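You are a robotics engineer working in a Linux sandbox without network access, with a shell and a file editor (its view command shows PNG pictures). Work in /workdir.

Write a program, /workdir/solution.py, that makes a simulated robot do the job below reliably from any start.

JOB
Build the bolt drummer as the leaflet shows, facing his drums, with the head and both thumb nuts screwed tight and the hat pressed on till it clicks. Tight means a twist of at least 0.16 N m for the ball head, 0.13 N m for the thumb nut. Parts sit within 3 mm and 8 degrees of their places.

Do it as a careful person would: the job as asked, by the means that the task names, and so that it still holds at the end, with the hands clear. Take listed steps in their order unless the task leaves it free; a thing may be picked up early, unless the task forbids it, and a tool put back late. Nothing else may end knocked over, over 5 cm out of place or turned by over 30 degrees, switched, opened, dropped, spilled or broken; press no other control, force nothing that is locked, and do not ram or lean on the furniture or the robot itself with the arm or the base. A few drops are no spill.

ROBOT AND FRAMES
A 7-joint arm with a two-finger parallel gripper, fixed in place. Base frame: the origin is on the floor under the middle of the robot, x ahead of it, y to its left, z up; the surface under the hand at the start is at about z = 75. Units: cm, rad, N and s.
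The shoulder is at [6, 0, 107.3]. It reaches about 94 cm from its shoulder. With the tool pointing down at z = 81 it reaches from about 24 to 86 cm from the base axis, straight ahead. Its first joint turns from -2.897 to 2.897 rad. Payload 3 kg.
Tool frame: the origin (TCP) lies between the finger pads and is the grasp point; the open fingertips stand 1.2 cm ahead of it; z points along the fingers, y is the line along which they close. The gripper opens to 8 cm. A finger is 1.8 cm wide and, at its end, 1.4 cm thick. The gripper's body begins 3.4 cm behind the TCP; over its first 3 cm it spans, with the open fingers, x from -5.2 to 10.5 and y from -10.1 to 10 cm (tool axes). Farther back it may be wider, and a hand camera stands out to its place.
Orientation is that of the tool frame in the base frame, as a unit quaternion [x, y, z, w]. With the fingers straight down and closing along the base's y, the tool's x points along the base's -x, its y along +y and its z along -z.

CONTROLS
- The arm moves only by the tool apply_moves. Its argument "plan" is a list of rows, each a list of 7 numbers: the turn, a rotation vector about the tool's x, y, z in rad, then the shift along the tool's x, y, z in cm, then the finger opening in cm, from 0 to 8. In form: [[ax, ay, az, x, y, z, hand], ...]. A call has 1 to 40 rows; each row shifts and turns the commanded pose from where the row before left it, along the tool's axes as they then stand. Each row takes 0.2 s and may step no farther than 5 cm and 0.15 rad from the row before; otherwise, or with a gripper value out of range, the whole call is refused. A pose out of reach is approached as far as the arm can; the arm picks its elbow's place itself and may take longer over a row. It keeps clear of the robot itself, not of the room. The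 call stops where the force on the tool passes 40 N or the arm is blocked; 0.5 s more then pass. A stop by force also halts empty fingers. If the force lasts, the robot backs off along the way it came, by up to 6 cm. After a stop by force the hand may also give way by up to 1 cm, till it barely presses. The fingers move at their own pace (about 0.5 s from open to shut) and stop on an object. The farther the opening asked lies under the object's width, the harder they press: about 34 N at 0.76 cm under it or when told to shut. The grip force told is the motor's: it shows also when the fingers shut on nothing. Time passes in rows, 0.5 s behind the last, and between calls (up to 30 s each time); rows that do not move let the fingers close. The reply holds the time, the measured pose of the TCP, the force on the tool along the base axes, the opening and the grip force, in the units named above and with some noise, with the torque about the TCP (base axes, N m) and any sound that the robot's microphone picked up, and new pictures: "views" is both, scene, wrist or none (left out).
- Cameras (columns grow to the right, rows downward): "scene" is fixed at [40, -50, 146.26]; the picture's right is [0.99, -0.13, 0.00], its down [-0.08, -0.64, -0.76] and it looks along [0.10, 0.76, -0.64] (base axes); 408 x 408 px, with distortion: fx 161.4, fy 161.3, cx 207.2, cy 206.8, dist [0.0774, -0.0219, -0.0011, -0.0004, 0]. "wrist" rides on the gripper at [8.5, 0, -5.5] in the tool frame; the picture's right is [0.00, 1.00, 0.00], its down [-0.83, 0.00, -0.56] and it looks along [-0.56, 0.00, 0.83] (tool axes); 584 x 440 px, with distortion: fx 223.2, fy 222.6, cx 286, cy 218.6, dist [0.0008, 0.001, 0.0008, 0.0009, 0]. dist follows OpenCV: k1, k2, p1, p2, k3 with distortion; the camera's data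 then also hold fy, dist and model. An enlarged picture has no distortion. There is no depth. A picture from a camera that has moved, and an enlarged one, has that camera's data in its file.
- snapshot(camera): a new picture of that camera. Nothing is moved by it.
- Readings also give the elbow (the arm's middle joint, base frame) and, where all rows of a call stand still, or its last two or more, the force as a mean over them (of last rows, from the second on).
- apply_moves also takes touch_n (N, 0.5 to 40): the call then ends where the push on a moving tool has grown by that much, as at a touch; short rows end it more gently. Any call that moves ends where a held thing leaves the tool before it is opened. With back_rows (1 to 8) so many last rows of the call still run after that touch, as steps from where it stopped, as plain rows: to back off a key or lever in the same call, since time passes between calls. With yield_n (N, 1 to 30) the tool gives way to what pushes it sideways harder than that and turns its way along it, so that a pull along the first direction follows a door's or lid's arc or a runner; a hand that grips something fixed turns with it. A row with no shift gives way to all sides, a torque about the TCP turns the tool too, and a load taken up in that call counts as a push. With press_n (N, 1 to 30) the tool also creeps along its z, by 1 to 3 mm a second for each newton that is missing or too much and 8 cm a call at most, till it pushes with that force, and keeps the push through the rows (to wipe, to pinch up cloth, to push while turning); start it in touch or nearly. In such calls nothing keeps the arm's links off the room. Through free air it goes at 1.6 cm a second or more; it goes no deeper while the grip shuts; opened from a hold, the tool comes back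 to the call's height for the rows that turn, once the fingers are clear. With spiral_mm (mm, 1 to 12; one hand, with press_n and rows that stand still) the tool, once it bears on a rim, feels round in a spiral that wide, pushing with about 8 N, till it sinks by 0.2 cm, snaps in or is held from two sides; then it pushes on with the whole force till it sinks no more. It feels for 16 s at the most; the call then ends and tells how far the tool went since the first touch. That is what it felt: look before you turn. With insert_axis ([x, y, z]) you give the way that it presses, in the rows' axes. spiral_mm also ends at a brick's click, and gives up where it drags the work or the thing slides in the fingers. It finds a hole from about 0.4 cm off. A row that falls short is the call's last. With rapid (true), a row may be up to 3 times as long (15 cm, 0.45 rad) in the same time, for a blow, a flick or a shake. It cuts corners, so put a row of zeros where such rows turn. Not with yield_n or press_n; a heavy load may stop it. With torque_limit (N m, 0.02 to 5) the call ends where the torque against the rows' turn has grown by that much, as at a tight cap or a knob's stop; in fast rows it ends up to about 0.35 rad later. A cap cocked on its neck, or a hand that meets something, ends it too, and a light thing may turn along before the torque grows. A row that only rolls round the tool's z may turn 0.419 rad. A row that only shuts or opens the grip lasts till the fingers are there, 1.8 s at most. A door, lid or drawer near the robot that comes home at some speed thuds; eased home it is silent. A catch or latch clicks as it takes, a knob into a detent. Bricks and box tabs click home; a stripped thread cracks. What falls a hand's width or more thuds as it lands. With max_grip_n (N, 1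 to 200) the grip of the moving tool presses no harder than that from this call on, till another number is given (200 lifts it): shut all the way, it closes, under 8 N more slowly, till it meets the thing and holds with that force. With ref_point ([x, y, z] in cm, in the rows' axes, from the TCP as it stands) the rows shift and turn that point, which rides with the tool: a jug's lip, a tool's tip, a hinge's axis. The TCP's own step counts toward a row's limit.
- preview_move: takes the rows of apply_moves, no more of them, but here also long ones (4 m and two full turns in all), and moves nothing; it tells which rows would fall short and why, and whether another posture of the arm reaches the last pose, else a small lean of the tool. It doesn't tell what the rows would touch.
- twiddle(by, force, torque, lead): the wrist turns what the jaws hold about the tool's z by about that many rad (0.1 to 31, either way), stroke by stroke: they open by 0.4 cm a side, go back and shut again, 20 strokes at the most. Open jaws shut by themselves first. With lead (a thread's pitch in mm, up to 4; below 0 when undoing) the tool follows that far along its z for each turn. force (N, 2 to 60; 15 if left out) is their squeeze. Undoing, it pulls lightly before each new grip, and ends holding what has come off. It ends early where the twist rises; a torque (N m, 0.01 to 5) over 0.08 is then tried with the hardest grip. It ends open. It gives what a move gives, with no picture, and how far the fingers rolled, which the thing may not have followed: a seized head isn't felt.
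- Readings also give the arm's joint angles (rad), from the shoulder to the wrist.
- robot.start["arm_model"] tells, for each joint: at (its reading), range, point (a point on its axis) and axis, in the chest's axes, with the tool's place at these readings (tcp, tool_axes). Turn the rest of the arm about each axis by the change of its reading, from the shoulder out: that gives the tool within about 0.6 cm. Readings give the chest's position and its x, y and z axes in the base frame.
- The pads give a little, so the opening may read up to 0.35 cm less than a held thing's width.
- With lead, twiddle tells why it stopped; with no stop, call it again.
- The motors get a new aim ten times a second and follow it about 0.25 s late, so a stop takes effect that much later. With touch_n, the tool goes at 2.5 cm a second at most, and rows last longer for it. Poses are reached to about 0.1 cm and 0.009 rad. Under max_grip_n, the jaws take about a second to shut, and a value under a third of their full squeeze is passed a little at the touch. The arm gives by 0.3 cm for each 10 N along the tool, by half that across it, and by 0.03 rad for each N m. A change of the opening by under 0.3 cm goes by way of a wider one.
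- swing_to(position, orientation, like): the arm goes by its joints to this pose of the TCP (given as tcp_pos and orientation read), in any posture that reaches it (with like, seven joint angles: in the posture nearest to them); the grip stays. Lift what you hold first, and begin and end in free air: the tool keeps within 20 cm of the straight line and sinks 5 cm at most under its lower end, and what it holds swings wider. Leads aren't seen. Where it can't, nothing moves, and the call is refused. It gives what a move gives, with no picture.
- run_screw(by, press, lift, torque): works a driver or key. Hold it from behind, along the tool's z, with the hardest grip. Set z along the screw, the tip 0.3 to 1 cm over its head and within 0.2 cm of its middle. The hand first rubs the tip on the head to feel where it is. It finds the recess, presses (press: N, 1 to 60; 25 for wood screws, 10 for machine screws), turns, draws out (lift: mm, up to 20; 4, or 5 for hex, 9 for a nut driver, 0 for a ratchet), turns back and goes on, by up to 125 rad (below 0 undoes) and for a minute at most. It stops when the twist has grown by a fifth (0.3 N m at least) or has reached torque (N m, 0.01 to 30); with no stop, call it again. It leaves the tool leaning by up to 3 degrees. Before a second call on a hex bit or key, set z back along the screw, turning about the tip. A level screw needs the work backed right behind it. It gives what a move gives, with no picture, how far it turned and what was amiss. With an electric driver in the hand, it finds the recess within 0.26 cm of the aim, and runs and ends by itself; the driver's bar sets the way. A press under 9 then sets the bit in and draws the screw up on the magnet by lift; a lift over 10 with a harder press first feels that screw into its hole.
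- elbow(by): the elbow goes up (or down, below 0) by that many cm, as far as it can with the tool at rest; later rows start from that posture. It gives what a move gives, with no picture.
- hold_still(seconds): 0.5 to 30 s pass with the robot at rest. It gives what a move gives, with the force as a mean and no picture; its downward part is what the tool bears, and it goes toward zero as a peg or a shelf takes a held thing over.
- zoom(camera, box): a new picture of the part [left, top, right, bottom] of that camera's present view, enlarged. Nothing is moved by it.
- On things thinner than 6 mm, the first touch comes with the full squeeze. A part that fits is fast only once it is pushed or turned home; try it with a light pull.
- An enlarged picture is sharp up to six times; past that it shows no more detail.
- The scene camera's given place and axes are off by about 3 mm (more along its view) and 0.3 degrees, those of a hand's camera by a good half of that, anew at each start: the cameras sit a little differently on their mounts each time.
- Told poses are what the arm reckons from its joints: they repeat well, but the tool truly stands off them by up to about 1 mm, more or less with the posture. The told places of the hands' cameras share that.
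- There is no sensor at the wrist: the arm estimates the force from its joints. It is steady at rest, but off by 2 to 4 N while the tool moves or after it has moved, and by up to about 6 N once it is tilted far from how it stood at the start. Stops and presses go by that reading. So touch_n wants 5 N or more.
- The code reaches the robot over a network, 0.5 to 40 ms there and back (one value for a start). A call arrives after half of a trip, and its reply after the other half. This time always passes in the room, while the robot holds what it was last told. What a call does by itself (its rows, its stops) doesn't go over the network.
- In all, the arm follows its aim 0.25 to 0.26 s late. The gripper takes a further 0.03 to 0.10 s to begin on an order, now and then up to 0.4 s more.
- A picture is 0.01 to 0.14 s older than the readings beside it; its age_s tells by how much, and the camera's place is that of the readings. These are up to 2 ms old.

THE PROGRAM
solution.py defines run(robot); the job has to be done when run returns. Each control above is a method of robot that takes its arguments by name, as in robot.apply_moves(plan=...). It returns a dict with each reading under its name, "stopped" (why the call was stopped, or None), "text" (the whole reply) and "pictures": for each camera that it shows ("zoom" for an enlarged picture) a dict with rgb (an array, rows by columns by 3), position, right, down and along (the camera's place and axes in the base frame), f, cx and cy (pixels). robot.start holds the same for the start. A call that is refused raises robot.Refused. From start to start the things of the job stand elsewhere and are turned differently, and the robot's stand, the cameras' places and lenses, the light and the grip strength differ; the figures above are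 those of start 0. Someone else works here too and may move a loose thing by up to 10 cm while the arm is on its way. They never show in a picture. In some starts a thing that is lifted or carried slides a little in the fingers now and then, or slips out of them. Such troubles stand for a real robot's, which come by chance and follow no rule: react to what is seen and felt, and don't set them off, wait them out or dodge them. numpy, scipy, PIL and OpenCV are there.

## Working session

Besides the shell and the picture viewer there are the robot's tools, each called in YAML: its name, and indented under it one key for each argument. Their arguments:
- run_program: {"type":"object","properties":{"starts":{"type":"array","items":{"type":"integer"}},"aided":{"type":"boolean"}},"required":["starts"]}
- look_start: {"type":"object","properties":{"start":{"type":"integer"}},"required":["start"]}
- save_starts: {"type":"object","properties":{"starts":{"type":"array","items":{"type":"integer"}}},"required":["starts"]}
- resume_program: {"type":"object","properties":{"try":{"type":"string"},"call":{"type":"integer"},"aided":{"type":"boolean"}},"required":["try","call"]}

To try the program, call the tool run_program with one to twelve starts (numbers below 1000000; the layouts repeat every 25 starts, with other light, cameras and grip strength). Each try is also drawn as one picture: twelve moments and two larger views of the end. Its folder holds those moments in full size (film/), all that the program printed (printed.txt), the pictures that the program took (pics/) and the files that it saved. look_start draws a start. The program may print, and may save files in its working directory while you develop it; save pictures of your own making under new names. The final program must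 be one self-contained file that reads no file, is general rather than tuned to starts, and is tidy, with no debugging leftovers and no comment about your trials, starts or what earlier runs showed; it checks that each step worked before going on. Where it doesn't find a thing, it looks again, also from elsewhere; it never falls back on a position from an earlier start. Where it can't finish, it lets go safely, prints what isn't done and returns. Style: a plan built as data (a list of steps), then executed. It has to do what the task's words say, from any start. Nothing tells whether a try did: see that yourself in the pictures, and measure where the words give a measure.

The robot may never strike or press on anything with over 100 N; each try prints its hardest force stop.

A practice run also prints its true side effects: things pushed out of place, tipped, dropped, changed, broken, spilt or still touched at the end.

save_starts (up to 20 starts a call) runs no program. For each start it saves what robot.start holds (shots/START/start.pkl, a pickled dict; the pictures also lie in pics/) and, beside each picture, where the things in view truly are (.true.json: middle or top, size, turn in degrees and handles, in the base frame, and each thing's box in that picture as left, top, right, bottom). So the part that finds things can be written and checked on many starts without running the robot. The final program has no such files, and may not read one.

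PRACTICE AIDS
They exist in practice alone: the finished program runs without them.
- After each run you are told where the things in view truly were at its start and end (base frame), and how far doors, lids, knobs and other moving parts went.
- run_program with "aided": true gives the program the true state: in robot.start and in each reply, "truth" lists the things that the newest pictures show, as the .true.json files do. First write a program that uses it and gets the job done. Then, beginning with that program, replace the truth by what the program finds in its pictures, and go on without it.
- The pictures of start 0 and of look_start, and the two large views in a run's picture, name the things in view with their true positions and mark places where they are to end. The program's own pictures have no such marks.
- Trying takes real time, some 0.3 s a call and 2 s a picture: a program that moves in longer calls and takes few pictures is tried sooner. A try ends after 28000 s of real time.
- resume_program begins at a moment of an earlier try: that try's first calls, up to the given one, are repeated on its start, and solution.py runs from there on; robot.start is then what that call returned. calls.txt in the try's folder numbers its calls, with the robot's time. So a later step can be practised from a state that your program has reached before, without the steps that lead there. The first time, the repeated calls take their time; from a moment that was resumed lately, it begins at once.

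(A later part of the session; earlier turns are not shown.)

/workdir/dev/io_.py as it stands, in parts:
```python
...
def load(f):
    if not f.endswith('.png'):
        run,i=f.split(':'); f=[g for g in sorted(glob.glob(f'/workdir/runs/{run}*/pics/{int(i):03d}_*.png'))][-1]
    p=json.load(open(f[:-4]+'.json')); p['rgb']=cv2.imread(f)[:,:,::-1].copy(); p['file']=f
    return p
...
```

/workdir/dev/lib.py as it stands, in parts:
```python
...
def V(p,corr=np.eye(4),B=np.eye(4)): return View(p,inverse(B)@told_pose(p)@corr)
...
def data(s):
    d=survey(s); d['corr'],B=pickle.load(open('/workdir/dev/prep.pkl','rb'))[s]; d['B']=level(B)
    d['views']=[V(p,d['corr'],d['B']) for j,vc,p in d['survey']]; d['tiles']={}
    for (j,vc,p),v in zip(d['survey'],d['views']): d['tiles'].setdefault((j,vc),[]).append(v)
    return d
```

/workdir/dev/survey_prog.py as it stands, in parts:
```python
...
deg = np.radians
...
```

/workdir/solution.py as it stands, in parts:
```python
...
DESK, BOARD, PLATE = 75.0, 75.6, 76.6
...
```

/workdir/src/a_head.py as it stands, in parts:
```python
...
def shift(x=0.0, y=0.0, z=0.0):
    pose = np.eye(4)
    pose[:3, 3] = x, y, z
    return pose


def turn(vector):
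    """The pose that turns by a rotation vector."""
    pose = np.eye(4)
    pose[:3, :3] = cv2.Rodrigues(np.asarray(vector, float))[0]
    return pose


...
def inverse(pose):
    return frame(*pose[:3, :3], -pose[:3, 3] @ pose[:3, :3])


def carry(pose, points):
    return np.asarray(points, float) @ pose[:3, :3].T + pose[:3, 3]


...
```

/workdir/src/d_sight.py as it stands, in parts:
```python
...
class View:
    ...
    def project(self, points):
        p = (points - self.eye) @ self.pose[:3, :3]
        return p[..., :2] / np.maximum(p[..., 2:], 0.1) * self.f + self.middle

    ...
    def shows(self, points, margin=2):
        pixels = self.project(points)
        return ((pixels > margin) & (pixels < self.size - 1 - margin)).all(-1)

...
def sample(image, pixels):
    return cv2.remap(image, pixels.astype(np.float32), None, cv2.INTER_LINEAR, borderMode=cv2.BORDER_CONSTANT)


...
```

```bash
cd /workdir && cat src/e_find.py src/f_arm.py dev/lib.py dev/tfind.py dev/build.py
```

```text
# ---------------------------------------------------------------- finding parts

@cache
def rough_outline(shape, direction):
    return shape.outline(shape.centre + 28 * unit(np.array(direction, float)), 0.4)


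def rough_match(shape, pose, views, offsets):
    """The best of some shifts of a pose, and about how many cm of its outline meet edges there."""
    met = 0
    for view in views:
        direction = unit(carry(inverse(pose), view.eye) - shape.centre)
        points, tangents = rough_outline(shape, tuple(np.rint(4 * direction)))
        points, tangents = carry(pose, points), tangents @ pose[:3, :3].T
        shown = view.shows(points)
        met = met + edges_met(view, points[shown], tangents[shown], offsets, 0.25)
    return shift(*offsets[met.argmax()]) @ pose, 0.4 * met.max()


def warmth(part, views):
    """How much redder than blue a part looks."""
    shape, shares = part.kind.shape, []
    for view in views:
        points = shape.skin[::1 + len(shape.skin) // 150]
        points = carry(part.pose, (points + shape.centre / 4) / 1.25)
        if view.shows(points).any():
            red, _, blue = view.colours(points[view.shows(points)]).T
            shares.append(np.median((red - blue) / (red + blue + 10)))
    return np.mean(shares) if shares else 0.0


def depth_in(body, others):
    """How deep a body reaches into any of some others."""
    (shape, pose), deepest = body, 0.0
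    for other, place in others:
        if length(carry(pose, shape.centre) - carry(place, other.centre)) < shape.radius + other.radius:
            between = inverse(place) @ pose
            deepest = max(deepest, -other.distance(carry(between, shape.skin)).min(),
                          -shape.distance(carry(inverse(between), other.skin)).min())
    return deepest


def busyness(view):
    """How much strong edge lies about each pixel, apart from the things at the back of the desk."""
    pixels = np.stack(np.meshgrid(*(np.arange(0, side, 4.0) for side in view.size)), -1)
    ground = view.on_level(pixels, DESK + 0.1)
    free = (np.min([block.distance(ground) for block in NEIGHBOURS], 0) > 0.5) & (ground[..., 1] > -21.3)
    energy = length(view.gradients) ** 2
    return cv2.GaussianBlur(cv2.blur(energy / (energy + KK), (4, 4))[::4, ::4] * free, (0, 0), 0.1 * view.scale(np.median(ground, (0, 1))))


def busy_spots(views, x, y):
    """The places over a patch of the ground where all views show something, the busiest first."""
    grid = np.stack(np.meshgrid(np.arange(*x, 0.25), np.arange(*y, 0.25), [0.0]), -1)[:, :, 0]
    grid[..., 2] = ground_under(grid)
    heights = np.array([0.6, 1.3, 2.0, 2.8, 3.6, 4.5])
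    maps = [busyness(view) for view in views]
    votes = np.array([np.min([sample(busy, view.project(grid + Z * height) / 4) for view, busy in zip(views, maps)], 0)
                      for height in heights]) * (1 - 0.06 * heights)[:, None, None]
    best = votes.max(0)
    peaks = (best == cv2.dilate(best, np.ones((5, 5)))) & (best > 0.01)
    return (grid + Z * heights[votes.argmax(0)][..., None])[peaks][np.argsort(-best[peaks])], np.sort(best[peaks])[::-1]


def settled(name, pose, views, covers, reach=0.4):
    """A part fitted from about this pose; upright where nothing speaks against that."""
    shape = KIT[name].shape
    match = fit(shape, pose, views, loose(0.15, 0.3), reach, covers)
    axis = match.pose[:3, 2] * np.sign(match.pose[2, 2])
    if angle(axis, Z) < deg(7):
        upright = nudged(match.pose, carry(match.pose, shape.centre), np.append(np.cross(axis, Z), np.zeros(3)))
        plain = fit(shape, upright, views, loose((0.004, 0.004, 0.1), 0.1), 0.1, covers)
        if plain.proof > 0.93 * match.proof:
            return plain
    return match


def candidates(spot, views, names, others):
    """The parts that fit best about a spot."""
    foot, guesses = np.append(spot[:2], ground_under(spot)), []
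    for name in names:
        kind, rough = KIT[name], []
        for posture in kind.postures:
            body = carry(posture, kind.trunk)
            offsets = lattice(np.diag(np.maximum(body.max(0) + 0.2, 1.0))[:2], 0.25)
            offsets[:, 2] = ground_under(foot + offsets) - foot[2]
            rough.append(rough_match(kind.shape, shift(*foot) @ posture, views, offsets))
        guesses += [(name, *guess) for guess in sorted(rough, key=lambda guess: -guess[1])[:1 + 2 * (kind.sides == 1)]]
    return judged(guesses, views, others)


def judged(guesses, views, others):
    """The likeliest of some rough guesses, fitted; only those that hold up, the best first."""
    parts = []
    for name, pose, _ in sorted((g for g in guesses if g[2] > 0.5), key=lambda g: -g[2])[:6]:
        match = settled(name, pose, views, others)
        part = Part(name, match.pose, match.proof)
        part.support=match.support; part.warm=warmth(part, views); part.rough=_
        lowest = carry(part.pose, part.kind.shape.skin)
        part.low=(lowest[:, 2] - ground_under(lowest)).min(); part.depth=depth_in(part.body, others)
        if match.support > 0.25 and part.depth < 0.25 and part.low > -0.35:
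            parts.append(part)
    return sorted(parts, key=lambda part: -part.proof)


def on_pegs(views, x, y, names, others):
    """The parts that stand upright on the wooden pegs of a patch."""
    parts = []
    for px, py, _, shoulder, _ in PEGS:
        if x[0] < px < x[1] and y[0] < py < y[1]:
            guesses = []
            for name in names:
                kind = KIT[name]
                foot = shift(px, py, shoulder - kind.trunk[0, 2])
                turns = np.arange(0, 2 * np.pi / kind.sides, 0.17) if kind.sides else [0]
                rough = [rough_match(kind.shape, foot @ turn(Z * a), views, np.zeros((1, 3))) for a in turns]
                guesses.append((name, *max(rough, key=lambda guess: guess[1])))
            parts += [part for part in judged(guesses, views, others)
                      if length(part.pose[:2, 3] - (px, py)) < 0.25 and part.pose[2, 2] > 0.98][:1]
    return parts


def recognise(views, x, y, names, known):
    """The parts of some kinds that the views show on a patch of the ground, apart from the known bodies."""
    others = [(fitting, HERE) for fitting in FITTINGS] + list(known)
    parts = on_pegs(views, x, y, names, others)
    for spot in busy_spots(views, x, y):
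        bodies = others + [part.body for part in parts]
        if min(shape.distance(carry(inverse(pose), spot)) for shape, pose in bodies) > 0.7 \
                and min(block.distance(spot) for block in NEIGHBOURS) > 0.3:
            parts += candidates(spot, views, names, bodies)[:1]
    return parts


# ---------------------------------------------------------------- the arm

class Arm:
    """Moves the tool and takes pictures with its camera."""

    def __init__(self, robot):
        self.robot, self.reading = robot, dict(robot.start)
        self.lens = self.call("snapshot", camera="wrist")["pictures"]["wrist"]
        self.mount, self.correction = inverse(self.tool) @ View(self.lens).pose, np.eye(4)
        self.opening = 8.0

    def call(self, control, **arguments):
        reply = getattr(self.robot, control)(**arguments)
        self.reading.update(reply)
        return reply

    @property
    def tool(self):
        return frame(*Rotation.from_quat(self.reading["orientation"]).as_matrix().T, self.reading["tcp_pos"])

    @property
    def width(self):
        return self.reading["grip_width"]

    def rows(self, start, end, pace):
        """A straight way from one pose to another."""
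        way, rotation = end[:3, 3] - start[:3, 3], turn_between(start, end)
        count = int(max(1, np.ceil(length(way) / pace), np.ceil(length(rotation) / 0.14)))
        return [[*rotation / count, *way @ (start @ turn(rotation * i / count))[:3, :3] / count, self.opening]
                for i in range(count)]

    def run_rows(self, rows, **options):
        """Tells whether all rows ran without a stop."""
        for first in range(0, len(rows), 40):
            if self.call("apply_moves", plan=np.array(rows[first:first + 40]).tolist(), **options)["stopped"]:
                return False
        return True

    def rest(self, count=1):
        return [[0.0] * 6 + [self.opening]] * count

    def move(self, *poses, pace=4.5, **options):
        poses = [self.tool, *poses]
        rows = [row for a, b in zip(poses, poses[1:]) for row in self.rows(a, b, pace)]
        return self.run_rows(rows + self.rest(), **options)

    def grip(self, opening, force=None):
        self.opening = float(np.clip(opening, 0, 8))
        self.run_rows(self.rest(2), **({"max_grip_n": force} if force else {}))

    def look(self, points):
        """An enlarged picture that holds these points."""
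        camera = View(self.lens)
        camera.pose = self.tool @ self.mount @ self.correction
        pixels, whole = camera.project(points), camera.size / 2
        low, high = np.clip(pixels.min(0), 0, 2 * whole), np.clip(pixels.max(0), 0, 2 * whole)
        half = np.clip(((high - low) / 2 / whole).max(), 1 / 6, 1) * whole
        middle = np.clip((low + high) / 2, half, 2 * whole - half)
        reply = self.robot.zoom(camera="wrist", box=np.concatenate([middle - half, middle + half]).tolist())
        return View(reply["pictures"]["zoom"], self.correction)

    def calibrate(self):
        """Finds how the wrist camera truly sits, from where it sees the open fingers."""
        self.correction = np.eye(4)
        tool, pads = self.tool, pad_edges(self.width)
        views = [self.look(carry(tool, [(0.3, side * (self.width / 2 + 0.5), -0.2)])) for side in (-1, 1)]
        camera = views[0].pose
        seen = sweep(pads, tool, views, camera[:3, :3].T * [[0.6], [0.6], [0.9]], 0.08)
        seen, support = fit(pads, seen, views, loose(0.002, 0.25, camera), 0.1, pivot=camera[:3, 3])
        self.correction = inverse(camera) @ tool @ inverse(seen) @ camera
        return support > 0.5
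import glob,sys
sys.path.insert(0,'/workdir/dev')
for _f in sorted(glob.glob('/workdir/src/*.py')): exec(compile(open(_f).read(),_f,'exec'))
from io_ import *
np.set_printoptions(precision=3,suppress=True,linewidth=150)
def overlay(view,items,crop=None,covers=(),up=2,spacing=4):
    im=view.rgb.copy(); im=cv2.resize(im,None,fx=up,fy=up,interpolation=cv2.INTER_CUBIC); allp=[]
    for k,(sh,po) in enumerate(items):
        p,t=seen_outline(sh,po,view,covers,spacing); uv=(view.project(p)+0.5)*up-0.5; allp.append(uv)
        for u in uv: cv2.circle(im,(int(u[0]*16),int(u[1]*16)),14,[(0,255,0),(255,0,255),(255,255,0)][k%3],-1,cv2.LINE_AA,4)
    if crop:
        uv=np.vstack(allp)
        if len(uv):
            c=(uv.min(0)+uv.max(0))/2; h=max(((uv.max(0)-uv.min(0))/2*crop).max(),40*up)
            im=cv2.getRectSubPix(im,(int(2*h),int(2*h)),(float(c[0]),float(c[1])))
        else: im=im[:400,:400]
    return im
def support(shape,pose,views,sigma=1.0,covers=()):
    w=[]
    for v in views:
        p,t=seen_outline(shape,pose,v,covers)
        if len(p): w.append(Trace(v,p,t,3*sigma).match(np.zeros(len(p)),sigma)[1])
    return np.concatenate(w).mean()
def model():
    return pickle.load(open('/workdir/runs/013_start1/model.pkl','rb'))
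def raw_outline(shape,eye,step):
    return joined([s.outline(eye,step) for s in shape.solids+((shape.bore,) if shape.bore else ())])
def pose6(x): return shift(*x[3:6])@turn(x[:3])
def dimfit(make,p0,sd,pics,sig=(8,5,3,2,1.4,1,1,1),quiet=False):
    """make(p)->(items[(shape,pose,[pic idx])], corr or list of corr); p0, sd dicts"""
    names=[k for k in p0 if sd.get(k,0)>0]; p=dict(p0); base=[V(q) for q in pics]; told=[v.pose.copy() for v in base]
    S=np.array([sd[k] for k in names])
    def cams(c): return [t@(c[i] if isinstance(c,list) else c) for i,t in enumerate(told)]
    for s in sig:
        items,c=make(p); C=cams(c); rec=[]
        for k,(sh,po,idx) in enumerate(items):
            for i in idx:
                v=base[i]; v.pose=C[i]; eye=carry(inverse(po),v.eye); step=4.0/v.scale(carry(po,sh.centre))*1.00137
                P,T=raw_outline(sh,eye,step)
                keep=(np.abs(sh.distance(P))<0.004)&(length(np.cross(T,unit(eye-P)))>0.2)&v.shows(carry(po,P))
                keep[keep]=~sh.hides(P[keep],eye,sh.SIGHT_STEPS)
                if keep.any(): rec.append((k,i,step,keep,Trace(v,carry(po,P[keep]),T[keep]@po[:3,:3].T,3*s)))
        J=[np.zeros((r[3].sum(),len(names))) for r in rec]
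        for j,n in enumerate(names):
            q=dict(p); q[n]+=1e-5; it,c=make(q); C=cams(c)
            for r,(k,i,step,keep,tr) in enumerate(rec):
                sh,po,_=it[k]; v=base[i]; v.pose=C[i]; P,_=raw_outline(sh,carry(inverse(po),v.eye),step)
                if len(P)==len(keep):
                    d=((v.project(carry(po,P[keep]))-tr.pixels)*tr.normals).sum(1)/1e-5; d[np.abs(d)>5000]=0; J[r][:,j]=d
        x=np.zeros(len(names)); off=np.array([p[k]-p0[k] for k in names])
        for _ in range(8):
            N=np.diag(1/S**2); g=-(off+x)/S**2; W=[]
            for (k,i,step,keep,tr),j in zip(rec,J):
                gap,w=tr.match(j@x,s); A=j.T*w/(2*s)**2; N=N+A@j; g=g+A@gap; W.append(w)
            x+=np.linalg.solve(N,g)
        for n,d in zip(names,x): p[n]+=d
    if not quiet:
        e=np.sqrt(np.diag(np.linalg.inv(N)))
        print('support',round(np.concatenate(W).mean(),3),' '.join(f'{n}={p[n]:.3f}' + (f'(±{ee:.2f})' if ee>0.02 else '') for n,ee in zip(names,e)))
    items,c=make(p)
    for v,C in zip(base,cams(c)): v.pose=C
    return p,base
def six(p,n): return pose6(np.array([p.get(n+k,0) for k in ('a','b','c','x','y','z')]))
def sixp(n,r,t): return {n+k:0.0 for k in 'abcxyz'},{n+k:v for k,v in zip('abcxyz',[*np.broadcast_to(r,3),*np.broadcast_to(t,3)])}
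def V(p,corr=np.eye(4),B=np.eye(4)): return View(p,inverse(B)@told_pose(p)@corr)
def level(B): 
    L=turn(Z*np.arctan2(B[1,0],B[0,0])); L[:3,3]=carry(B,[0,5,77])-carry(L,[0,5,77]); return L
def data(s):
    d=survey(s); d['corr'],B=pickle.load(open('/workdir/dev/prep.pkl','rb'))[s]; d['B']=level(B)
    d['views']=[V(p,d['corr'],d['B']) for j,vc,p in d['survey']]; d['tiles']={}
    for (j,vc,p),v in zip(d['survey'],d['views']): d['tiles'].setdefault((j,vc),[]).append(v)
    return d
exec(open('/workdir/dev/lib.py').read())
import time
us=np.linspace(-47,35,5); N={'steel hat':'hat'}
for s in map(int,sys.argv[1:]):
    d=data(s); t0=time.time(); parts=[]
    for (j,vc),vs in d['tiles'].items():
        parts+=recognise(vs,(us[j]-.5,us[j+1]+.5),(-21.5,0.5) if vc<-10 else (-0.5,21.5),list(KIT),[p.body for p in parts])
    print('== start',s,'time',round(time.time()-t0,1),len(parts))
    T=[(N.get(t['name'],t['name']),carry(inverse(d['B']),t['centre']),t['tilt']) for t in d['things'] if N.get(t['name'],t['name']) in KIT]; used=set()
    for p in parts:
        c=carry(p.pose,p.kind.shape.centre); m=[i for i,t in enumerate(T) if t[0]==p.name and length(t[1]-c)<.6]; used|=set(m)
        tilt=np.degrees(np.arccos(abs(p.pose[2,2]) if p.kind.flips else p.pose[2,2]))
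        print('ok ' if m else 'BAD',f'{p.name:15s}',c.round(1),f'tilt {tilt:.0f}/{T[m[0]][2] if m else "-"} sup {p.support:.2f} proof {p.proof:.1f} rough {p.rough:.1f} warm {p.warm:.2f} low {p.low:.2f} depth {p.depth:.2f}')
    for i,t in enumerate(T):
        if i not in used: print('MISS',t[0],t[1].round(1),t[2])
"""python3 dev/build.py [extra.py ...] : src/*.py (+extras) -> solution.py"""
import glob,sys
s=''.join(open(f).read() for f in sorted(glob.glob('/workdir/src/*.py')))
for f in sys.argv[1:]: s+='\n\n'+open(f).read()
open('/workdir/solution.py','w').write(s); compile(s,'s','exec'); print(len(s.splitlines()),'lines')
```

```bash
cd /workdir && cat dev/io_.py dev/tspots.py dev/survey_prog.py && cat dev/exp8.py | head -80
```

```text
import json,cv2,glob,numpy as np,sys
sys.path.insert(0,'/workdir/dev')
def load(f):
    if not f.endswith('.png'):
        run,i=f.split(':'); f=[g for g in sorted(glob.glob(f'/workdir/runs/{run}*/pics/{int(i):03d}_*.png'))][-1]
    p=json.load(open(f[:-4]+'.json')); p['rgb']=cv2.imread(f)[:,:,::-1].copy(); p['file']=f
    return p
import pickle
def survey(s):
    f=[g for g in glob.glob(f'/workdir/runs/01[012]_start{s}/survey.pkl')][0]
    return pickle.load(open(f,'rb'))
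def grid(ims,cols,out='/workdir/dev/v.png',w=292,labels=None,gamma=0.75):
    o=[]
    for i,im in enumerate(ims):
        im=cv2.resize(np.ascontiguousarray(im[:,:,::-1]),(w,int(w*ims[0].shape[0]/ims[0].shape[1])),interpolation=cv2.INTER_AREA)
        im=(255*(im/255.)**gamma).astype(np.uint8)
        if labels: cv2.putText(im,str(labels[i]),(3,13),0,0.45,(0,255,255),1)
        o.append(im)
    while len(o)%cols: o.append(np.zeros_like(o[0]))
    cv2.imwrite(out,np.vstack([np.hstack(o[i:i+cols]) for i in range(0,len(o),cols)]))
exec(open('/workdir/dev/lib.py').read())
import time
us=np.linspace(-47,35,5); N={'steel hat':'hat'}; BG=[(Shape(GROUND[1]),HERE),(PLINTH,HERE)]+[(f,HERE) for f in FITTINGS[len(IRONS):]]
R={k:([],[]) for k in (50,200,800)}
for s in range(0,25,2):
    d=data(s); T=[(N.get(t['name'],t['name']),carry(inverse(d['B']),t['centre']),max(t['size'])) for t in d['things'] if N.get(t['name'],t['name']) in KIT]
    t0=time.time(); W={k:[v.without(BG) for v in views] for k,views in d['tiles'].items()}; 
    if s==0: print(time.time()-t0)
    for KK in R:
        best={}
        for (j,vc),views in W.items():
            x,y=(us[j]-.5,us[j+1]+.5),(-21.5,0.5) if vc<-10 else (-0.5,21.5)
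            for p,w in zip(*busy_spots(views,x,y)):
                i=np.argmin([length((t[1]-p)[:2])-t[2]/2 for t in T])
                if length((T[i][1]-p)[:2])<T[i][2]/2+1.2: best[i]=max(best.get(i,0),w)
                elif min(f.distance(p) for f in FITTINGS)>.7 and min(n.distance(p) for n in NEIGHBOURS)>.3: R[KK][1].append((w,*p,s))
        R[KK][0].extend((round(float(best.get(i,0)),3),T[i][0],s) for i in range(len(T)))
for K,(allt,allf) in R.items():
    print('\nK',K,sorted(allt)[:14]); print('others per start above',[(t,round(float(np.sum(np.array(allf)[:,0]>t)/13),1)) for t in (.01,.02,.03,.05,.08,.12)])
F=np.array(R[200][1]); im=np.zeros((440,900,3),np.uint8)
for w,x,y,z,s in F:
    if w>.04: cv2.circle(im,(int((x+50)*10),int((22-y)*10)),int(2+w*20),(255,int((z-75)*45),80),1)
cv2.rectangle(im,(160,75),(840,365),(90,90,90)); cv2.rectangle(im,(400,110),(600,230),(90,90,90)); cv2.imwrite('/workdir/dev/v.png',im)
"""Builds the bolt drummer. Lengths are in cm, angles in rad, poses are 4 x 4 matrices."""
from dataclasses import dataclass, field
from functools import cached_property

import cv2
import numpy as np
from scipy.spatial import ConvexHull
from scipy.spatial.transform import Rotation

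X, Y, Z = np.eye(3)
deg = np.radians


# ---------------------------------------------------------------- poses

def shift(x=0.0, y=0.0, z=0.0):
    pose = np.eye(4)
    pose[:3, 3] = x, y, z
    return pose


def turn(vector):
    """The pose that turns by a rotation vector."""
    pose = np.eye(4)
    pose[:3, :3] = cv2.Rodrigues(np.asarray(vector, float))[0]
    return pose


def frame(x, y, z, origin):
    pose = np.eye(4)
    pose[:3] = np.stack([x, y, z, origin], 1)
    return pose


def inverse(pose):
    return frame(*pose[:3, :3], -pose[:3, 3] @ pose[:3, :3])


def carry(pose, points):
    return np.asarray(points, float) @ pose[:3, :3].T + pose[:3, 3]


def placed(pose, origin):
    """The same orientation at another place."""
    return frame(*pose[:3, :3].T, origin)


def turn_between(a, b):
    """The rotation vector from pose a to pose b, in a's axes."""
    return Rotation.from_matrix(a[:3, :3].T @ b[:3, :3]).as_rotvec()


def length(v):
    return np.sqrt(np.sum(np.square(v), axis=-1))


def unit(v):
    return v / np.maximum(length(v), 1e-9)[..., None]


def angle(a, b):
    return float(np.arccos(np.clip(unit(a) @ unit(b), -1, 1)))


def wrap(a):
    return (a + np.pi) % (2 * np.pi) - np.pi


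def aligning(a, b):
    """The shortest turn that takes direction a to direction b."""
    axis = np.cross(a, b)
    if length(axis) < 1e-6:
        axis = np.cross(a, X if abs(a[0]) < 0.9 else Y)
    return turn(unit(axis) * angle(a, b))


def downward(heading, origin, lean=0.0):
    """The tool pointing down, its camera looking toward heading; lean lifts the fingers that way."""
    return shift(*origin) @ turn(Z * heading) @ turn(Y * (np.pi - lean))


def corners(x, y, z):
    return np.array([(a, b, c) for a in x for b in y for c in z], float)

class Rob:
    def __init__(s, robot):
        s.r = robot; s.last = robot.start; s.hand = 8.0
        p = robot.start['pictures']['wrist']; s.lens = p
        s.mount = inverse(s.pose) @ frame(p['right'], p['down'], p['along'], p['position'])
    @property
    def pose(s):
        return frame(*Rotation.from_quat(s.last['orientation']).as_matrix().T, s.last['tcp_pos'])
    def go(s, T, step=4.8, rstep=0.145, hand=None, rest=0, **k):
        if hand is not None: s.hand = hand
        A = s.pose; rv = turn_between(A, T); d = T[:3,3]-A[:3,3]
        n = int(max(1, np.ceil(length(d)/step), np.ceil(length(rv)/rstep))); rows=[]
        for i in range(n):
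            rows.append([*map(float, rv/n), *map(float, (A@turn(rv*i/n))[:3,:3].T@d/n), s.hand])
        rows += [[0.]*6+[s.hand]]*rest
        for i in range(0, len(rows), 40):
            s.last = s.r.apply_moves(plan=rows[i:i+40], **k)
            if s.last['stopped']: print('stopped', s.last['stopped']); break
        s.err = (s.pose[:3,3]-T[:3,3]).round(2), turn_between(T, s.pose).round(3)
        return s.last
    def zoom(s, pts, margin=1.0):
        q = carry(inverse(s.pose@s.mount), pts); L = s.lens
        uv = q[:,:2]/q[:,2:]*L['f']+[L['cx'],L['cy']]
        lo, hi = uv.min(0), uv.max(0); c=(lo+hi)/2
        half = np.clip(np.max((hi-lo)/2*margin/[292,220]),1/6,1)*np.array([292,220]); c=np.clip(c,half,[584,440]-half)
        r = s.r.zoom(camera='wrist', box=[*map(float,c-half), *map(float,c+half)])
        return r['pictures']['zoom']
import pickle
HOME={'large cymbal':(-27,-7.5),'felt washer':(-7.5,-7),'tall sleeve':(-21.5,2.5),'wide washer':(15,10),'steel sleeve':(20.5,-3.5)}
def run(robot):
    a=Rob(robot); things=[]
    def note(r):
        for t in r.get('truth') or []:
            if not any(t['name']==o['name'] and t['centre']==o['centre'] for o in things): things.append(t)
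    note(robot.start)
    hs=[t for t in things if t['name'] in HOME]; yaw=deg(hs[0]['yaw']); B=turn(Z*yaw)
    B[:2,3]=np.mean([np.array(t['centre'][:2])-(B[:2,:2]@HOME[t['name']]) for t in hs],0)
    h=yaw+np.pi/2; out=dict(B=B,fingers=[],survey=[],log=[],close=[],wrist=[],start=robot.start['pictures']['wrist'],mount=a.mount)
    a.go(placed(a.pose,a.pose[:3,3]*[1,1,0]+Z*106))
    us=np.linspace(-47,35,5); k=0
    def near(p,r):
        p=p.copy(); d=p[:2]-[6,0]; p[:2]=[6,0]+d*min(1,r/length(d)); return p
    for vc,vs,order in ((-17,(-22,1),range(5)),(-3,(-1,22),range(4,-1,-1))):
        for i in order:
            r=a.go(downward(h,near(carry(B,[us[i],vc+8.5,101.5]),74)),views='wrist' if i==2 else 'none',rest=1); note(r); out['log'].append((a.err,r['joint angles']))
            if i==2: out['wrist'].append(r['pictures']['wrist'])
            if i==2 and vc<-10:
                for y in (-4.5,4.5): out['fingers'].append((a.zoom(carry(a.pose,[[0.3,y,-0.2]])),a.last['grip_width'],a.pose))
            for j in (i-1,i):
                if 0<=j<4: out['survey'].append((j,vc,a.zoom(carry(B,corners((us[j]-1,us[j+1]+1),vs,(76,))),0.93)))
    for t in list(things):
        if t['name'] in ('leg nut','arm nut') or (t['name'] in ('ball head','long nut','brass sleeve','copper drum','six-sided drum','coil spring','thumb nut','steel hat') and t['tilt']>5):
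            s={'leg nut':3.3,'arm nut':4.3}.get(t['name'],2.2); P=np.array(t['centre'])
            for du,dv in ((-6,5),(6,-3)):
                p=near(P*[1,1,0]+B[:3,:3]@[du,dv,92],77); q=carry(inverse(B),p); q[1]=min(q[1],12)
                r=a.go(downward(h,carry(B,q)),rest=1)
                out['close'].append((t,a.zoom(P+corners((-s,s),(-s,s),(0,)),0.85)))
    out['things']=things
    pickle.dump(out,open('survey.pkl','wb'))
np.set_printoptions(precision=3,suppress=True,linewidth=150)
def around(p,r): return p+corners((-r,r),(-r,r),(-r*.6,r*.6))
def run(robot):
    a=Arm(robot); a.opening=2.4; T=a.tool@turn(Z*.2); a.move(T); c=T[:3,3]-Z*.8
    def yaw(): return np.arctan2(-a.tool[1,0],-a.tool[0,0])
    for k in range(3):
        a.grip(0,force=200); L=[a.reading['ft_torque'][2]]
        for i in range(10):
            L.append(a.call('apply_moves',plan=[[0,0,.025,0,0,0,0]])['ft_torque'][2])
        for i in range(3): L.append(a.call('apply_moves',plan=[[0,0,0,0,0,0,0]])['ft_torque'][2])
        f=a.reading['ft_force']
        a.grip(2.4); print(L,a.reading['ft_torque'][2],f,a.reading['ft_force']); a.move(T)
    for k in range(6):
        a.grip(0,force=200); t0=a.reading['ft_torque'][2]
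        t1=a.call('apply_moves',plan=[[0,0,.1,0,0,0,0]]*2)['ft_torque'][2]; f=a.reading['ft_force']
        t2=a.call('apply_moves',plan=[[0,0,0,0,0,0,2.4]])['ft_torque'][2]; print(t0,t1,t2,round(t1-t2,2),f,a.reading['ft_force']); a.opening=2.4; a.move(T)
    for tq in (.15,.15,.25):
        y=yaw(); r=a.call('twiddle',by=.6,lead=1.0,torque=tq,force=30); print(yaw()-y,r['clock'],[l for l in r['text'].split('\n') if ':' not in l[:18] or 'stop' in l]); a.move(T)
```

```bash
cd /workdir && wc -l dev/exp*.py && cat dev/exp5.py dev/exp6.py | cut -c1-260 | head -120
```

```text
   66 dev/exp1.py
    2 dev/exp1_c.py
   61 dev/exp2.py
   58 dev/exp3.py
   12 dev/exp4.py
   14 dev/exp5.py
   62 dev/exp6.py
   70 dev/exp7.py
   18 dev/exp8.py
  363 total
np.set_printoptions(precision=3,suppress=True,linewidth=150)
def run(robot):
    a=Arm(robot); a.opening=3.3; T0=a.tool
    def yaws():
        r=robot.zoom(camera='wrist',box=[192,130,392,280])
        return {t['name'][:4]:(t['yaw'],t['centre'][2]) for t in r['truth'] if t['name'] in('ball head','arm nut','leg nut')}
    print(yaws())
    for i,(ang,n) in enumerate([(.3,3)]*12+[(.1,4)]*4+[(1.2,3)]*2):
        a.grip(0,force=200)
        r=a.call('apply_moves',plan=[[0,0,ang/n,0,0,.002,0]]*n); t1=r['ft_torque'][2]; snd=[l for l in r['text'].split('\n') if 'sound' in l or 'heard' in l]
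        t2=a.call('apply_moves',plan=[[0.]*7]*5)['ft_torque'][2]
        a.grip(3.3); t3=a.reading['ft_torque'][2]
        a.move(T0)
        print(i,ang,'held',round(t1-t3,2),round(t2-t3,2),yaws(),snd)
import pickle
np.set_printoptions(precision=3,suppress=True,linewidth=150)
def around(p,r): return p+corners((-r,r),(-r,r),(-r*.6,r*.6))
def run(robot):
    a=Arm(robot); B=shift(49.115,25.07,0.06)@turn(Z*deg(-45.06)); H=deg(45)
    a.opening=8; a.move(shift(0,0,8)@a.tool,downward(H,carry(B,[-14,-10,100]))); print(a.calibrate(),a.correction[:3,3])
    def up(z=95): a.move(placed(a.tool,a.tool[:3,3]*[1,1,0]+Z*z))
    def goto(T,z=95): a.move(placed(a.tool,a.tool[:3,3]*[1,1,0]+Z*z),placed(T,T[:3,3]*[1,1,0]+Z*z),T)
    def err(T): return (a.tool[:3,3]-T[:3,3]).round(2),turn_between(T,a.tool).round(3)
    def pick(name,po,gz,w,h=H,G=None,hexa=False):
        sh=SHAPES[name]
        T=downward(h,carry(po,[0,0,gz])) if G is None else po@G
        a.opening=min(8,w+1.4)
        goto(T@shift(-6,0,-10)); v1=a.look(around(carry(po,sh.centre),sh.radius))
        a.move(shift(0,0,6)@T); v2=a.look(around(carry(po,sh.centre),sh.radius))
        if hexa:
            po=max((fit(sh,po@turn(Z*deg(k)),[v1,v2],loose((.01,.01,.1),.1),.15) for k in range(0,60,10)),key=lambda r:r[1])[0]
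        po0=po; po=sweep(sh,po,[v1,v2],np.array([X,Y])*.8,.08); po,s=fit(sh,po,[v1,v2],loose((.01,.01,.05),.15),.15)
        print('PICK',name,'moved',po[:3,3]-po0[:3,3],round(s,2))
        if hexa:
            y=np.arctan2(po[1,0],po[0,0]); h=h+(y-h+deg(30))%deg(60)-deg(30)
        T=downward(h,carry(po,[0,0,gz])) if G is None else po@G
        a.move(shift(0,0,3)@T); e=err(shift(0,0,3)@T); ok=a.move(T,touch_n=7); print(' err',e,err(T),ok)
        a.grip(0,force=20); print(' width',a.width,a.reading['gripper_force'],a.reading['ft_force'])
        return inverse(a.tool)@po
    def aim(name,held,seat,tip,free=True):
        sh=SHAPES[name]; nonlocal B
        def target():
            S=B@seat
            if free:
                T=S@inverse(held); k=np.arctan2(-T[1,0],-T[0,0]); S=S@turn(Z*wrap(H-k)) 
            return S@inverse(held)
        T=target(); lift=tip+2.0-seat[2,3]; tp=carry(B,[seat[0,3],seat[1,3],tip])
        goto(shift(0,0,lift+2)@T@shift(-7,0,0)); v1=a.look(around(tp,2.5))
        a.move(shift(0,0,lift)@T); v2=a.look(np.vstack([around(tp,1.5),carry(a.tool@held,sh.skin)]))
        cov=[(Shape(*fingers(a.width)),a.tool)]
        po,s=fit(sh,a.tool@held,[v2],loose((.02,.05,.02),(.1,.03,.1),a.tool),.2,cov); h2=inverse(a.tool)@po
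        print(' held shift',h2[:3,3]-held[:3,3],turn_between(held,h2),round(s,2)); held=h2
        B2,s=fit(PLINTH,B,[v1,v2],loose(.001,.1),.15,cov+[(sh,po)],pivot=tp); print(' plinth',carry(B2@inverse(B),tp)-tp,round(s,2)); B=B2
        T=target(); a.move(shift(0,0,lift-1.5)@T); print(' err',err(shift(0,0,lift-1.5)@T))
        return T
    def put(name,held,seat,tip,low=0,free=True):
        T=aim(name,held,seat,tip,free)
        T=shift(0,0,max(0.05,low-T[2,3]))@T
        ok=a.move(T,touch_n=7,pace=.25); print(' in',ok,a.reading['stopped'],err(T),a.reading['ft_force'],a.width)
        a.grip(a.width+1.0); up(93); v=a.look(around(carry(B,seat[:3,3]),4))
        po,s=fit(SHAPES[name],B@seat,[v],loose((.02,.02,.05),(.02,.02,.2)),.3); print(' seat',(inverse(B)@po)[:3,3],round(s,2),a.reading['clock'])
    def screw(name,held,seat,tip,lead,tq):
        T=aim(name,held,seat,tip)
        ok=a.move(T,touch_n=6); print(' in',ok,a.reading['stopped'],err(T),a.reading['ft_force'],a.width); a.look(around(a.tool[:3,3],2))
        return T
    up_=lambda x,y,z: shift(x,y,z+.06)
    def snd(r): return [l for l in r['text'].split('\n') if 'sound' in l or 'heard' in l or 'click' in l or 'crack' in l]
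    put('large cymbal',pick('large cymbal',up_(24.73,38.87,76.72),.5,4.8),shift(8.21,6.6,82.9),84.5,low=0)
    put('felt washer',pick('felt washer',up_(38.85,25.45,76.42),1.3,1.4),shift(-8.21,6.6,81.4),83.5,low=0)
    put('small cymbal',pick('small cymbal',up_(75.67,12.7,76.72),.5,3.4),shift(-8.21,6.6,81.9),83.5,low=0)
    T=aim('hat',pick('hat',up_(43.55,10.45,75.6),1.45,1.6),shift(0,8.8,87.75),88.3)
    a.move(shift(0,0,.6)@T)
    for i in range(16):
        r=a.call('apply_moves',plan=[[0,0,0,0,0,.1,0]]); print('hat',round(r['tcp_pos'][2]-T[2,3],2),r['ft_force'],r['grip_width'],snd(r),r['stopped'],[k for k in r if 'sou' in k])
        if r['ft_force'][2]>30 or r['stopped']: break
    a.grip(3); up(95); a.look(around(carry(B,[0,8.8,88]),2.5))
```

```bash
cd /workdir && export OMP_NUM_THREADS=1 OPENBLAS_NUM_THREADS=1 && cat > dev/tboard.py <<'EOF'
exec(open('/workdir/dev/lib.py').read())
import time
def board_in(views):
    axis = np.arange(-100.0, 100.0, 0.5)
    grid = np.stack(np.meshgrid(axis, axis, [BOARD]), -1)[:, :, 0]
    blues = []
    for view in views:
        red, _, blue = np.float32(sample(view.rgb, view.project(grid))).transpose(2, 0, 1)
        blues.append(np.where(view.shows(grid), np.clip((blue - red) / (blue + red + 10) / 0.06 - 1.5, -1, 1), np.nan))
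    blue = np.nan_to_num(np.fmax.reduce(blues))
    guesses = []
    for yaw in np.arange(0, 2 * np.pi, deg(2)):
        turned = carry(turn(Z * yaw), grid)
        level = sample(blue, (turned[..., :2] - axis[0]) * 2)
        inside, around, plate = (cv2.boxFilter(level, -1, size, normalize=False) for size in ((137, 59), (153, 75), (41, 25)))
        worth = 2 * inside - around - 2 * np.roll(plate, -10, 0)
        guesses.append((worth.max() / (137 * 59), shift(*turned.reshape(-1, 3)[worth.argmax(), :2]) @ turn(Z * yaw)))
    return max(guesses, key=lambda g: g[0]), blue
ims=[]
for s in range(25):
    st=pickle.load(open(f'/workdir/shots/{s}/start.pkl','rb')); B=data(s)['B']; t=time.time(); o=[]
    for cams in (['wrist'],['scene'],['wrist','scene']):
        (w,P),blue=board_in([V(st['pictures'][c]) for c in cams]); E=inverse(B)@P
        o.append(f'{w:.2f} {E[:2,3].round(1)} {np.degrees(np.arctan2(E[1,0],E[0,0])):.0f}')
    print(s,o,round(time.time()-t,1))
    if s<6: ims.append(np.repeat(((blue[::-1]+1)*127).astype(np.uint8)[...,None],3,2))
grid(ims,3,w=300)
EOF
timeout 500 python3 dev/tboard.py
```

```text
0 ['1.01 [0.6 0.5] 1', '1.04 [ 0.1 -0. ] 1', '1.09 [ 0.1 -0. ] 1'] 4.2
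1 ['0.96 [0.4 0.3] -1', '1.10 [-2.   0.8] -1', '1.13 [-1.5  0.8] -1'] 3.7
2 ['0.78 [-0.2 -0. ] -1', '1.18 [-0.7  1. ] -1', '1.16 [-0.7  0.5] -1'] 3.6
3 ['1.05 [ 0.  -0.4] -0', '1.11 [0.  1.6] -0', '1.15 [0.  0.6] -0'] 3.0
4 ['1.18 [0. 0.] -1', '1.21 [ 0.5 -0.5] -1', '1.23 [0.5 0. ] -1'] 3.0
5 ['1.26 [-0.  0.] -0', '1.15 [1. 0.] -0', '1.15 [1. 0.] -0'] 2.8
6 ['0.88 [0.2 0.4] -1', '0.89 [ 0.7 -0.1] -1', '1.11 [ 0.2 -0.1] -1'] 3.7
7 ['1.17 [0.1 0. ] -1', '1.18 [0.7 0.5] -1', '1.16 [0.2 0.5] -1'] 4.0
8 ['0.96 [-0.1  0.4] -1', '1.20 [0.5 0.1] 1', '1.23 [0.  0.1] 1'] 4.6
9 ['1.07 [-0.5  0.1] -0', '1.16 [0.  0.1] -0', '1.27 [0.  0.1] -0'] 4.7
10 ['0.84 [-0.1 -0.1] -1', '1.09 [0.4 0.4] -1', '1.18 [0.4 0.4] -1'] 4.1
11 ['0.56 [-0.5  0.6] -1', '1.16 [-1.2  0.5] 1', '1.19 [-0.7  0.5] 1'] 3.8
12 ['0.50 [-0.   0.2] -1', '1.20 [-0.   0.7] -1', '1.21 [-0.   0.7] -1'] 3.8
13 ['0.88 [0.  0.4] -1', '1.20 [-0.   0.5] 1', '1.22 [-0.  0.] 1'] 4.1
14 ['1.06 [-0.1 -0.1] -1', '1.22 [ 0.8 -0.3] 1', '1.21 [ 0.3 -0.3] 1'] 3.9
15 ['1.07 [0.  0.4] 0', '1.00 [0.5 1. ] 0', '1.19 [0.  0.4] 0'] 4.0
16 ['1.19 [-0.4  0.4] -1', '1.04 [ 0.5 -0.7] -1', '1.14 [ 0.1 -0.1] -1'] 3.9
17 ['1.11 [0.4 0. ] 1', '0.80 [-0.3 -0.2] -3', '0.81 [-0.3 -0.2] -3'] 4.0
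18 ['1.01 [-0.   0.1] -0', '1.10 [-1.5  0.6] -0', '1.15 [-1.5  0.1] -0'] 3.7
19 ['1.06 [0.1 0.1] -0', '1.16 [-0.9 -0.4] -0', '1.23 [-0.4  0.1] -0'] 4.0
20 ['0.89 [-0.4  0.2] -1', '1.01 [ 1.1 -0.4] -1', '1.11 [ 0.9 -0.1] 1'] 3.7
21 ['1.16 [0.4 0. ] 0', '1.22 [ 0.9 -0.5] 0', '1.25 [ 0.4 -0.5] 0'] 4.3
22 ['1.15 [0.1 0.3] -1', '1.15 [-0.1 -0.9] 1', '1.22 [ 0.1 -0.2] -1'] 3.8
23 ['1.16 [0.1 0.4] 0', '1.15 [ 0.1 -1.1] 0', '1.21 [ 0.1 -1.1] 0'] 3.9
24 ['0.97 [0.  0.8] 1', '1.00 [-0.5  0.2] -1', '1.04 [0.  0.2] -1'] 3.6
```

```bash
cd /workdir && python3 - <<'EOF'
import pickle
st=pickle.load(open('/workdir/shots/3/start.pkl','rb'))
for k,v in st.items():
    if k not in('pictures','text'): print(k,v)
print({k:(v if k!='rgb' else v.shape) for k,v in st['pictures']['scene'].items()})
EOF
grep -n "stopped" runs/01[4-9]*/printed.txt runs/02*/printed.txt | head -8; grep -h " in \| err" runs/014*/printed.txt | head -24
```

```text
stopped None
clock 0.0
tcp_pos [37.7, -22.98, 103.3]
orientation [0.0, 1.0, 0.0, 0.0]
ft_force [0.0, 0.0, 0.0]
ft_torque [0.0, 0.0, 0.0]
grip_width 8.0
gripper_force 0.0
joint angles [-0.166, -0.478, -0.45, 2.613, -0.244, 0.979, -0.433]
elbow [-2.4, -2.2, 138.83]
chest position [0.01, 0.01, 107.3]
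chest axes [[1.0, 0.0, 0.0], [0.0, 1.0, 0.0], [0.0, 0.0, 1.0]]
arm_model {'at': [-0.16581, -0.47752, -0.45012, 2.61293, -0.24365, 0.97896, -0.43337], 'range': [[-2.86234, 2.86234], [-1.72788, 1.72788], [-2.86234, 2.86234], [0.10472, 3.03687], [-2.86234, 2.86234], [-0.57596, 3.12414], [-3.64774, 2.07694]], 'point': [[6.0, 0.0, 0.0], [6.0, 0.0, 0.0], [-8.32, 2.4, 28.07], [-2.41, -2.23, 31.48], [29.72, -19.3, 16.69], [29.72, -19.3, 16.69], [37.71, -22.99, 5.98]], 'axis': [[0.0, 0.0, 1.0], [0.1651, 0.9863, 0.0], [-0.4533, 0.0759, 0.8881], [0.5298, 0.8242, 0.2], [0.753, -0.3485, -0.5582], [0.42, 0.9075, -0.0001], [-0.0005, 0.0001, -1.0]], 'slides': [False, False, False, False, False, False, False], 'tcp': [37.7, -22.99, -4.02], 'tool_axes': [[-1.0, 0.0001, 0.0005], [0.0001, 1.0, 0.0001], [-0.0005, 0.0001, -1.0]]}
{'position': array([  5.  ,  65.  , 130.25]), 'right': array([-0.8926, -0.4509,  0.    ]), 'down': array([-0.2753,  0.5451, -0.7919]), 'along': array([ 0.357 , -0.7068, -0.6107]), 'f': 162.0, 'cx': 207.2, 'cy': 206.8, 'fy': 161.9, 'dist': array([ 0.0774, -0.0219, -0.0011, -0.0004,  0.    ]), 'model': 'radial', 'age_s': 0.104, 'rgb': (408, 408, 3)}
runs/014_start1/printed.txt:32: in False stopped in row 1: the force on the tool passed its limit at 40 N (the readings are from after the stop); the commanded pose is now the measured one (array([ 0.  , -0.02,  0.78]), array([ 0.001,  0.003, -0.   ])) [-0.1, 1.7, 0.1] 0.01
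runs/015_start1/printed.txt:32:stopped: the jaws are shut, and hold nothing
runs/015_start1/printed.txt:33:['stopped', 'text', 'clock', 'tcp_pos', 'orientation', 'ft_force', 'mean force', 'ft_torque', 'grip_width', 'gripper_force', 'joint angles', 'elbow', 'chest position', 'chest axes', 'stops so far', 'fingers rolled', 'strokes', 'pictures']
runs/015_start1/printed.txt:49:stopped: the jaws are shut, and hold nothing
runs/015_start1/printed.txt:65:stopped: the jaws are shut, and hold nothing
runs/015_start1/printed.txt:81:stopped: the jaws are shut, and hold nothing
runs/016_start1/printed.txt:9: in False stopped in row 15: the force on the tool changed by as much as was asked; the commanded pose now lies on the row's line, as far along as the tool got (array([0.04, 0.01, 0.24]), array([-0.004,  0.003, -0.001])) [-1.1, -0.1, 0.8] 2.4
runs/016_start1/printed.txt:14:stopped: the twist at the wrist rose to the torque asked for
 err (array([ 0.11, -0.06, -0.04]), array([-0.001,  0.002, -0.003])) (array([0.04, 0.  , 0.04]), array([-0.001,  0.002,  0.006])) True
 err (array([0.03, 0.05, 0.02]), array([ 0.005,  0.004, -0.003]))
 in True None (array([ 0.01,  0.01, -0.01]), array([-0.002, -0.003, -0.003])) [-0.1, -0.1, 0.8] 1.12
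 err (array([0.09, 0.03, 0.09]), array([-0.001,  0.004, -0.002])) (array([-0.02, -0.02, -0.05]), array([ 0.001, -0.004,  0.004])) True
 err (array([ 0.01, -0.09, -0.03]), array([-0.005, -0.002, -0.003]))
 in True None (array([-0.03,  0.01, -0.03]), array([ 0.003, -0.001, -0.003])) [-1.6, -1.8, 0.3] 1.68
 err (array([-0.02,  0.03, -0.1 ]), array([0.005, 0.004, 0.004])) (array([0.04, 0.06, 0.04]), array([-0.004,  0.   , -0.003])) True
 err (array([0.04, 0.01, 0.  ]), array([ 0.001, -0.003, -0.   ]))
 in True None (array([ 0.01, -0.03, -0.01]), array([ 0.001, -0.003, -0.   ])) [0.0, 0.8, 1.3] 2.91
 err (array([ 0.01, -0.04, -0.05]), array([-0.002,  0.004, -0.   ])) (array([-0.02,  0.02,  0.09]), array([-0.002,  0.004, -0.   ])) True
 err (array([0.04, 0.  , 0.05]), array([ 0.002,  0.002, -0.   ]))
 in False stopped in row 1: the force on the tool passed its limit at 40 N (the readings are from after the stop); the commanded pose is now the measured one (array([ 0.  , -0.02,  0.78]), array([ 0.001,  0.003, -0.   ])) [-0.1, 1.7, 0.1] 0.01
 err (array([ 0.08, -0.05,  0.02]), array([0.003, 0.006, 0.005])) (array([-0.02,  0.05, -0.04]), array([ 0.001, -0.003, -0.004])) True
 err (array([0.03, 0.03, 0.  ]), array([ 0.   , -0.005, -0.007]))
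 in True None (array([0.02, 0.03, 0.  ]), array([-0.   ,  0.004, -0.005])) [1.4, 0.1, 2.0] 1.88
 err (array([ 0.04, -0.01, -0.05]), array([ 0.003, -0.001, -0.   ])) (array([ 0.02, -0.03,  0.07]), array([ 0.003, -0.003, -0.002])) True
 err (array([ 0.01,  0.06, -0.02]), array([ 0.002, -0.005,  0.004]))
 in True None (array([ 0.  , -0.03,  0.02]), array([0.002, 0.004, 0.004])) [-0.1, 2.4, -0.1] 1.15
 err (array([ 0.01,  0.09, -0.09]), array([ 0.001, -0.002,  0.006])) (array([ 0.  , -0.05,  0.11]), array([ 0.001, -0.002, -0.003])) True
 err (array([0.06, 0.03, 0.04]), array([ 0.004, -0.003, -0.003]))
 in True None (array([-0.03,  0.03,  0.03]), array([-0.001, -0.001, -0.002])) [0.6, 0.9, 2.4] 1.15
 err (array([ 0.07,  0.04, -0.05]), array([ 0.002, -0.004, -0.003])) (array([-0.  ,  0.02,  0.01]), array([ 0.002, -0.004, -0.003])) True
 err (array([ 0.04, -0.05, -0.07]), array([0.001, 0.002, 0.001]))
 in True None (array([0.02, 0.04, 0.04]), array([0.001, 0.002, 0.001])) [0.6, -0.8, 1.2] 1.35
```

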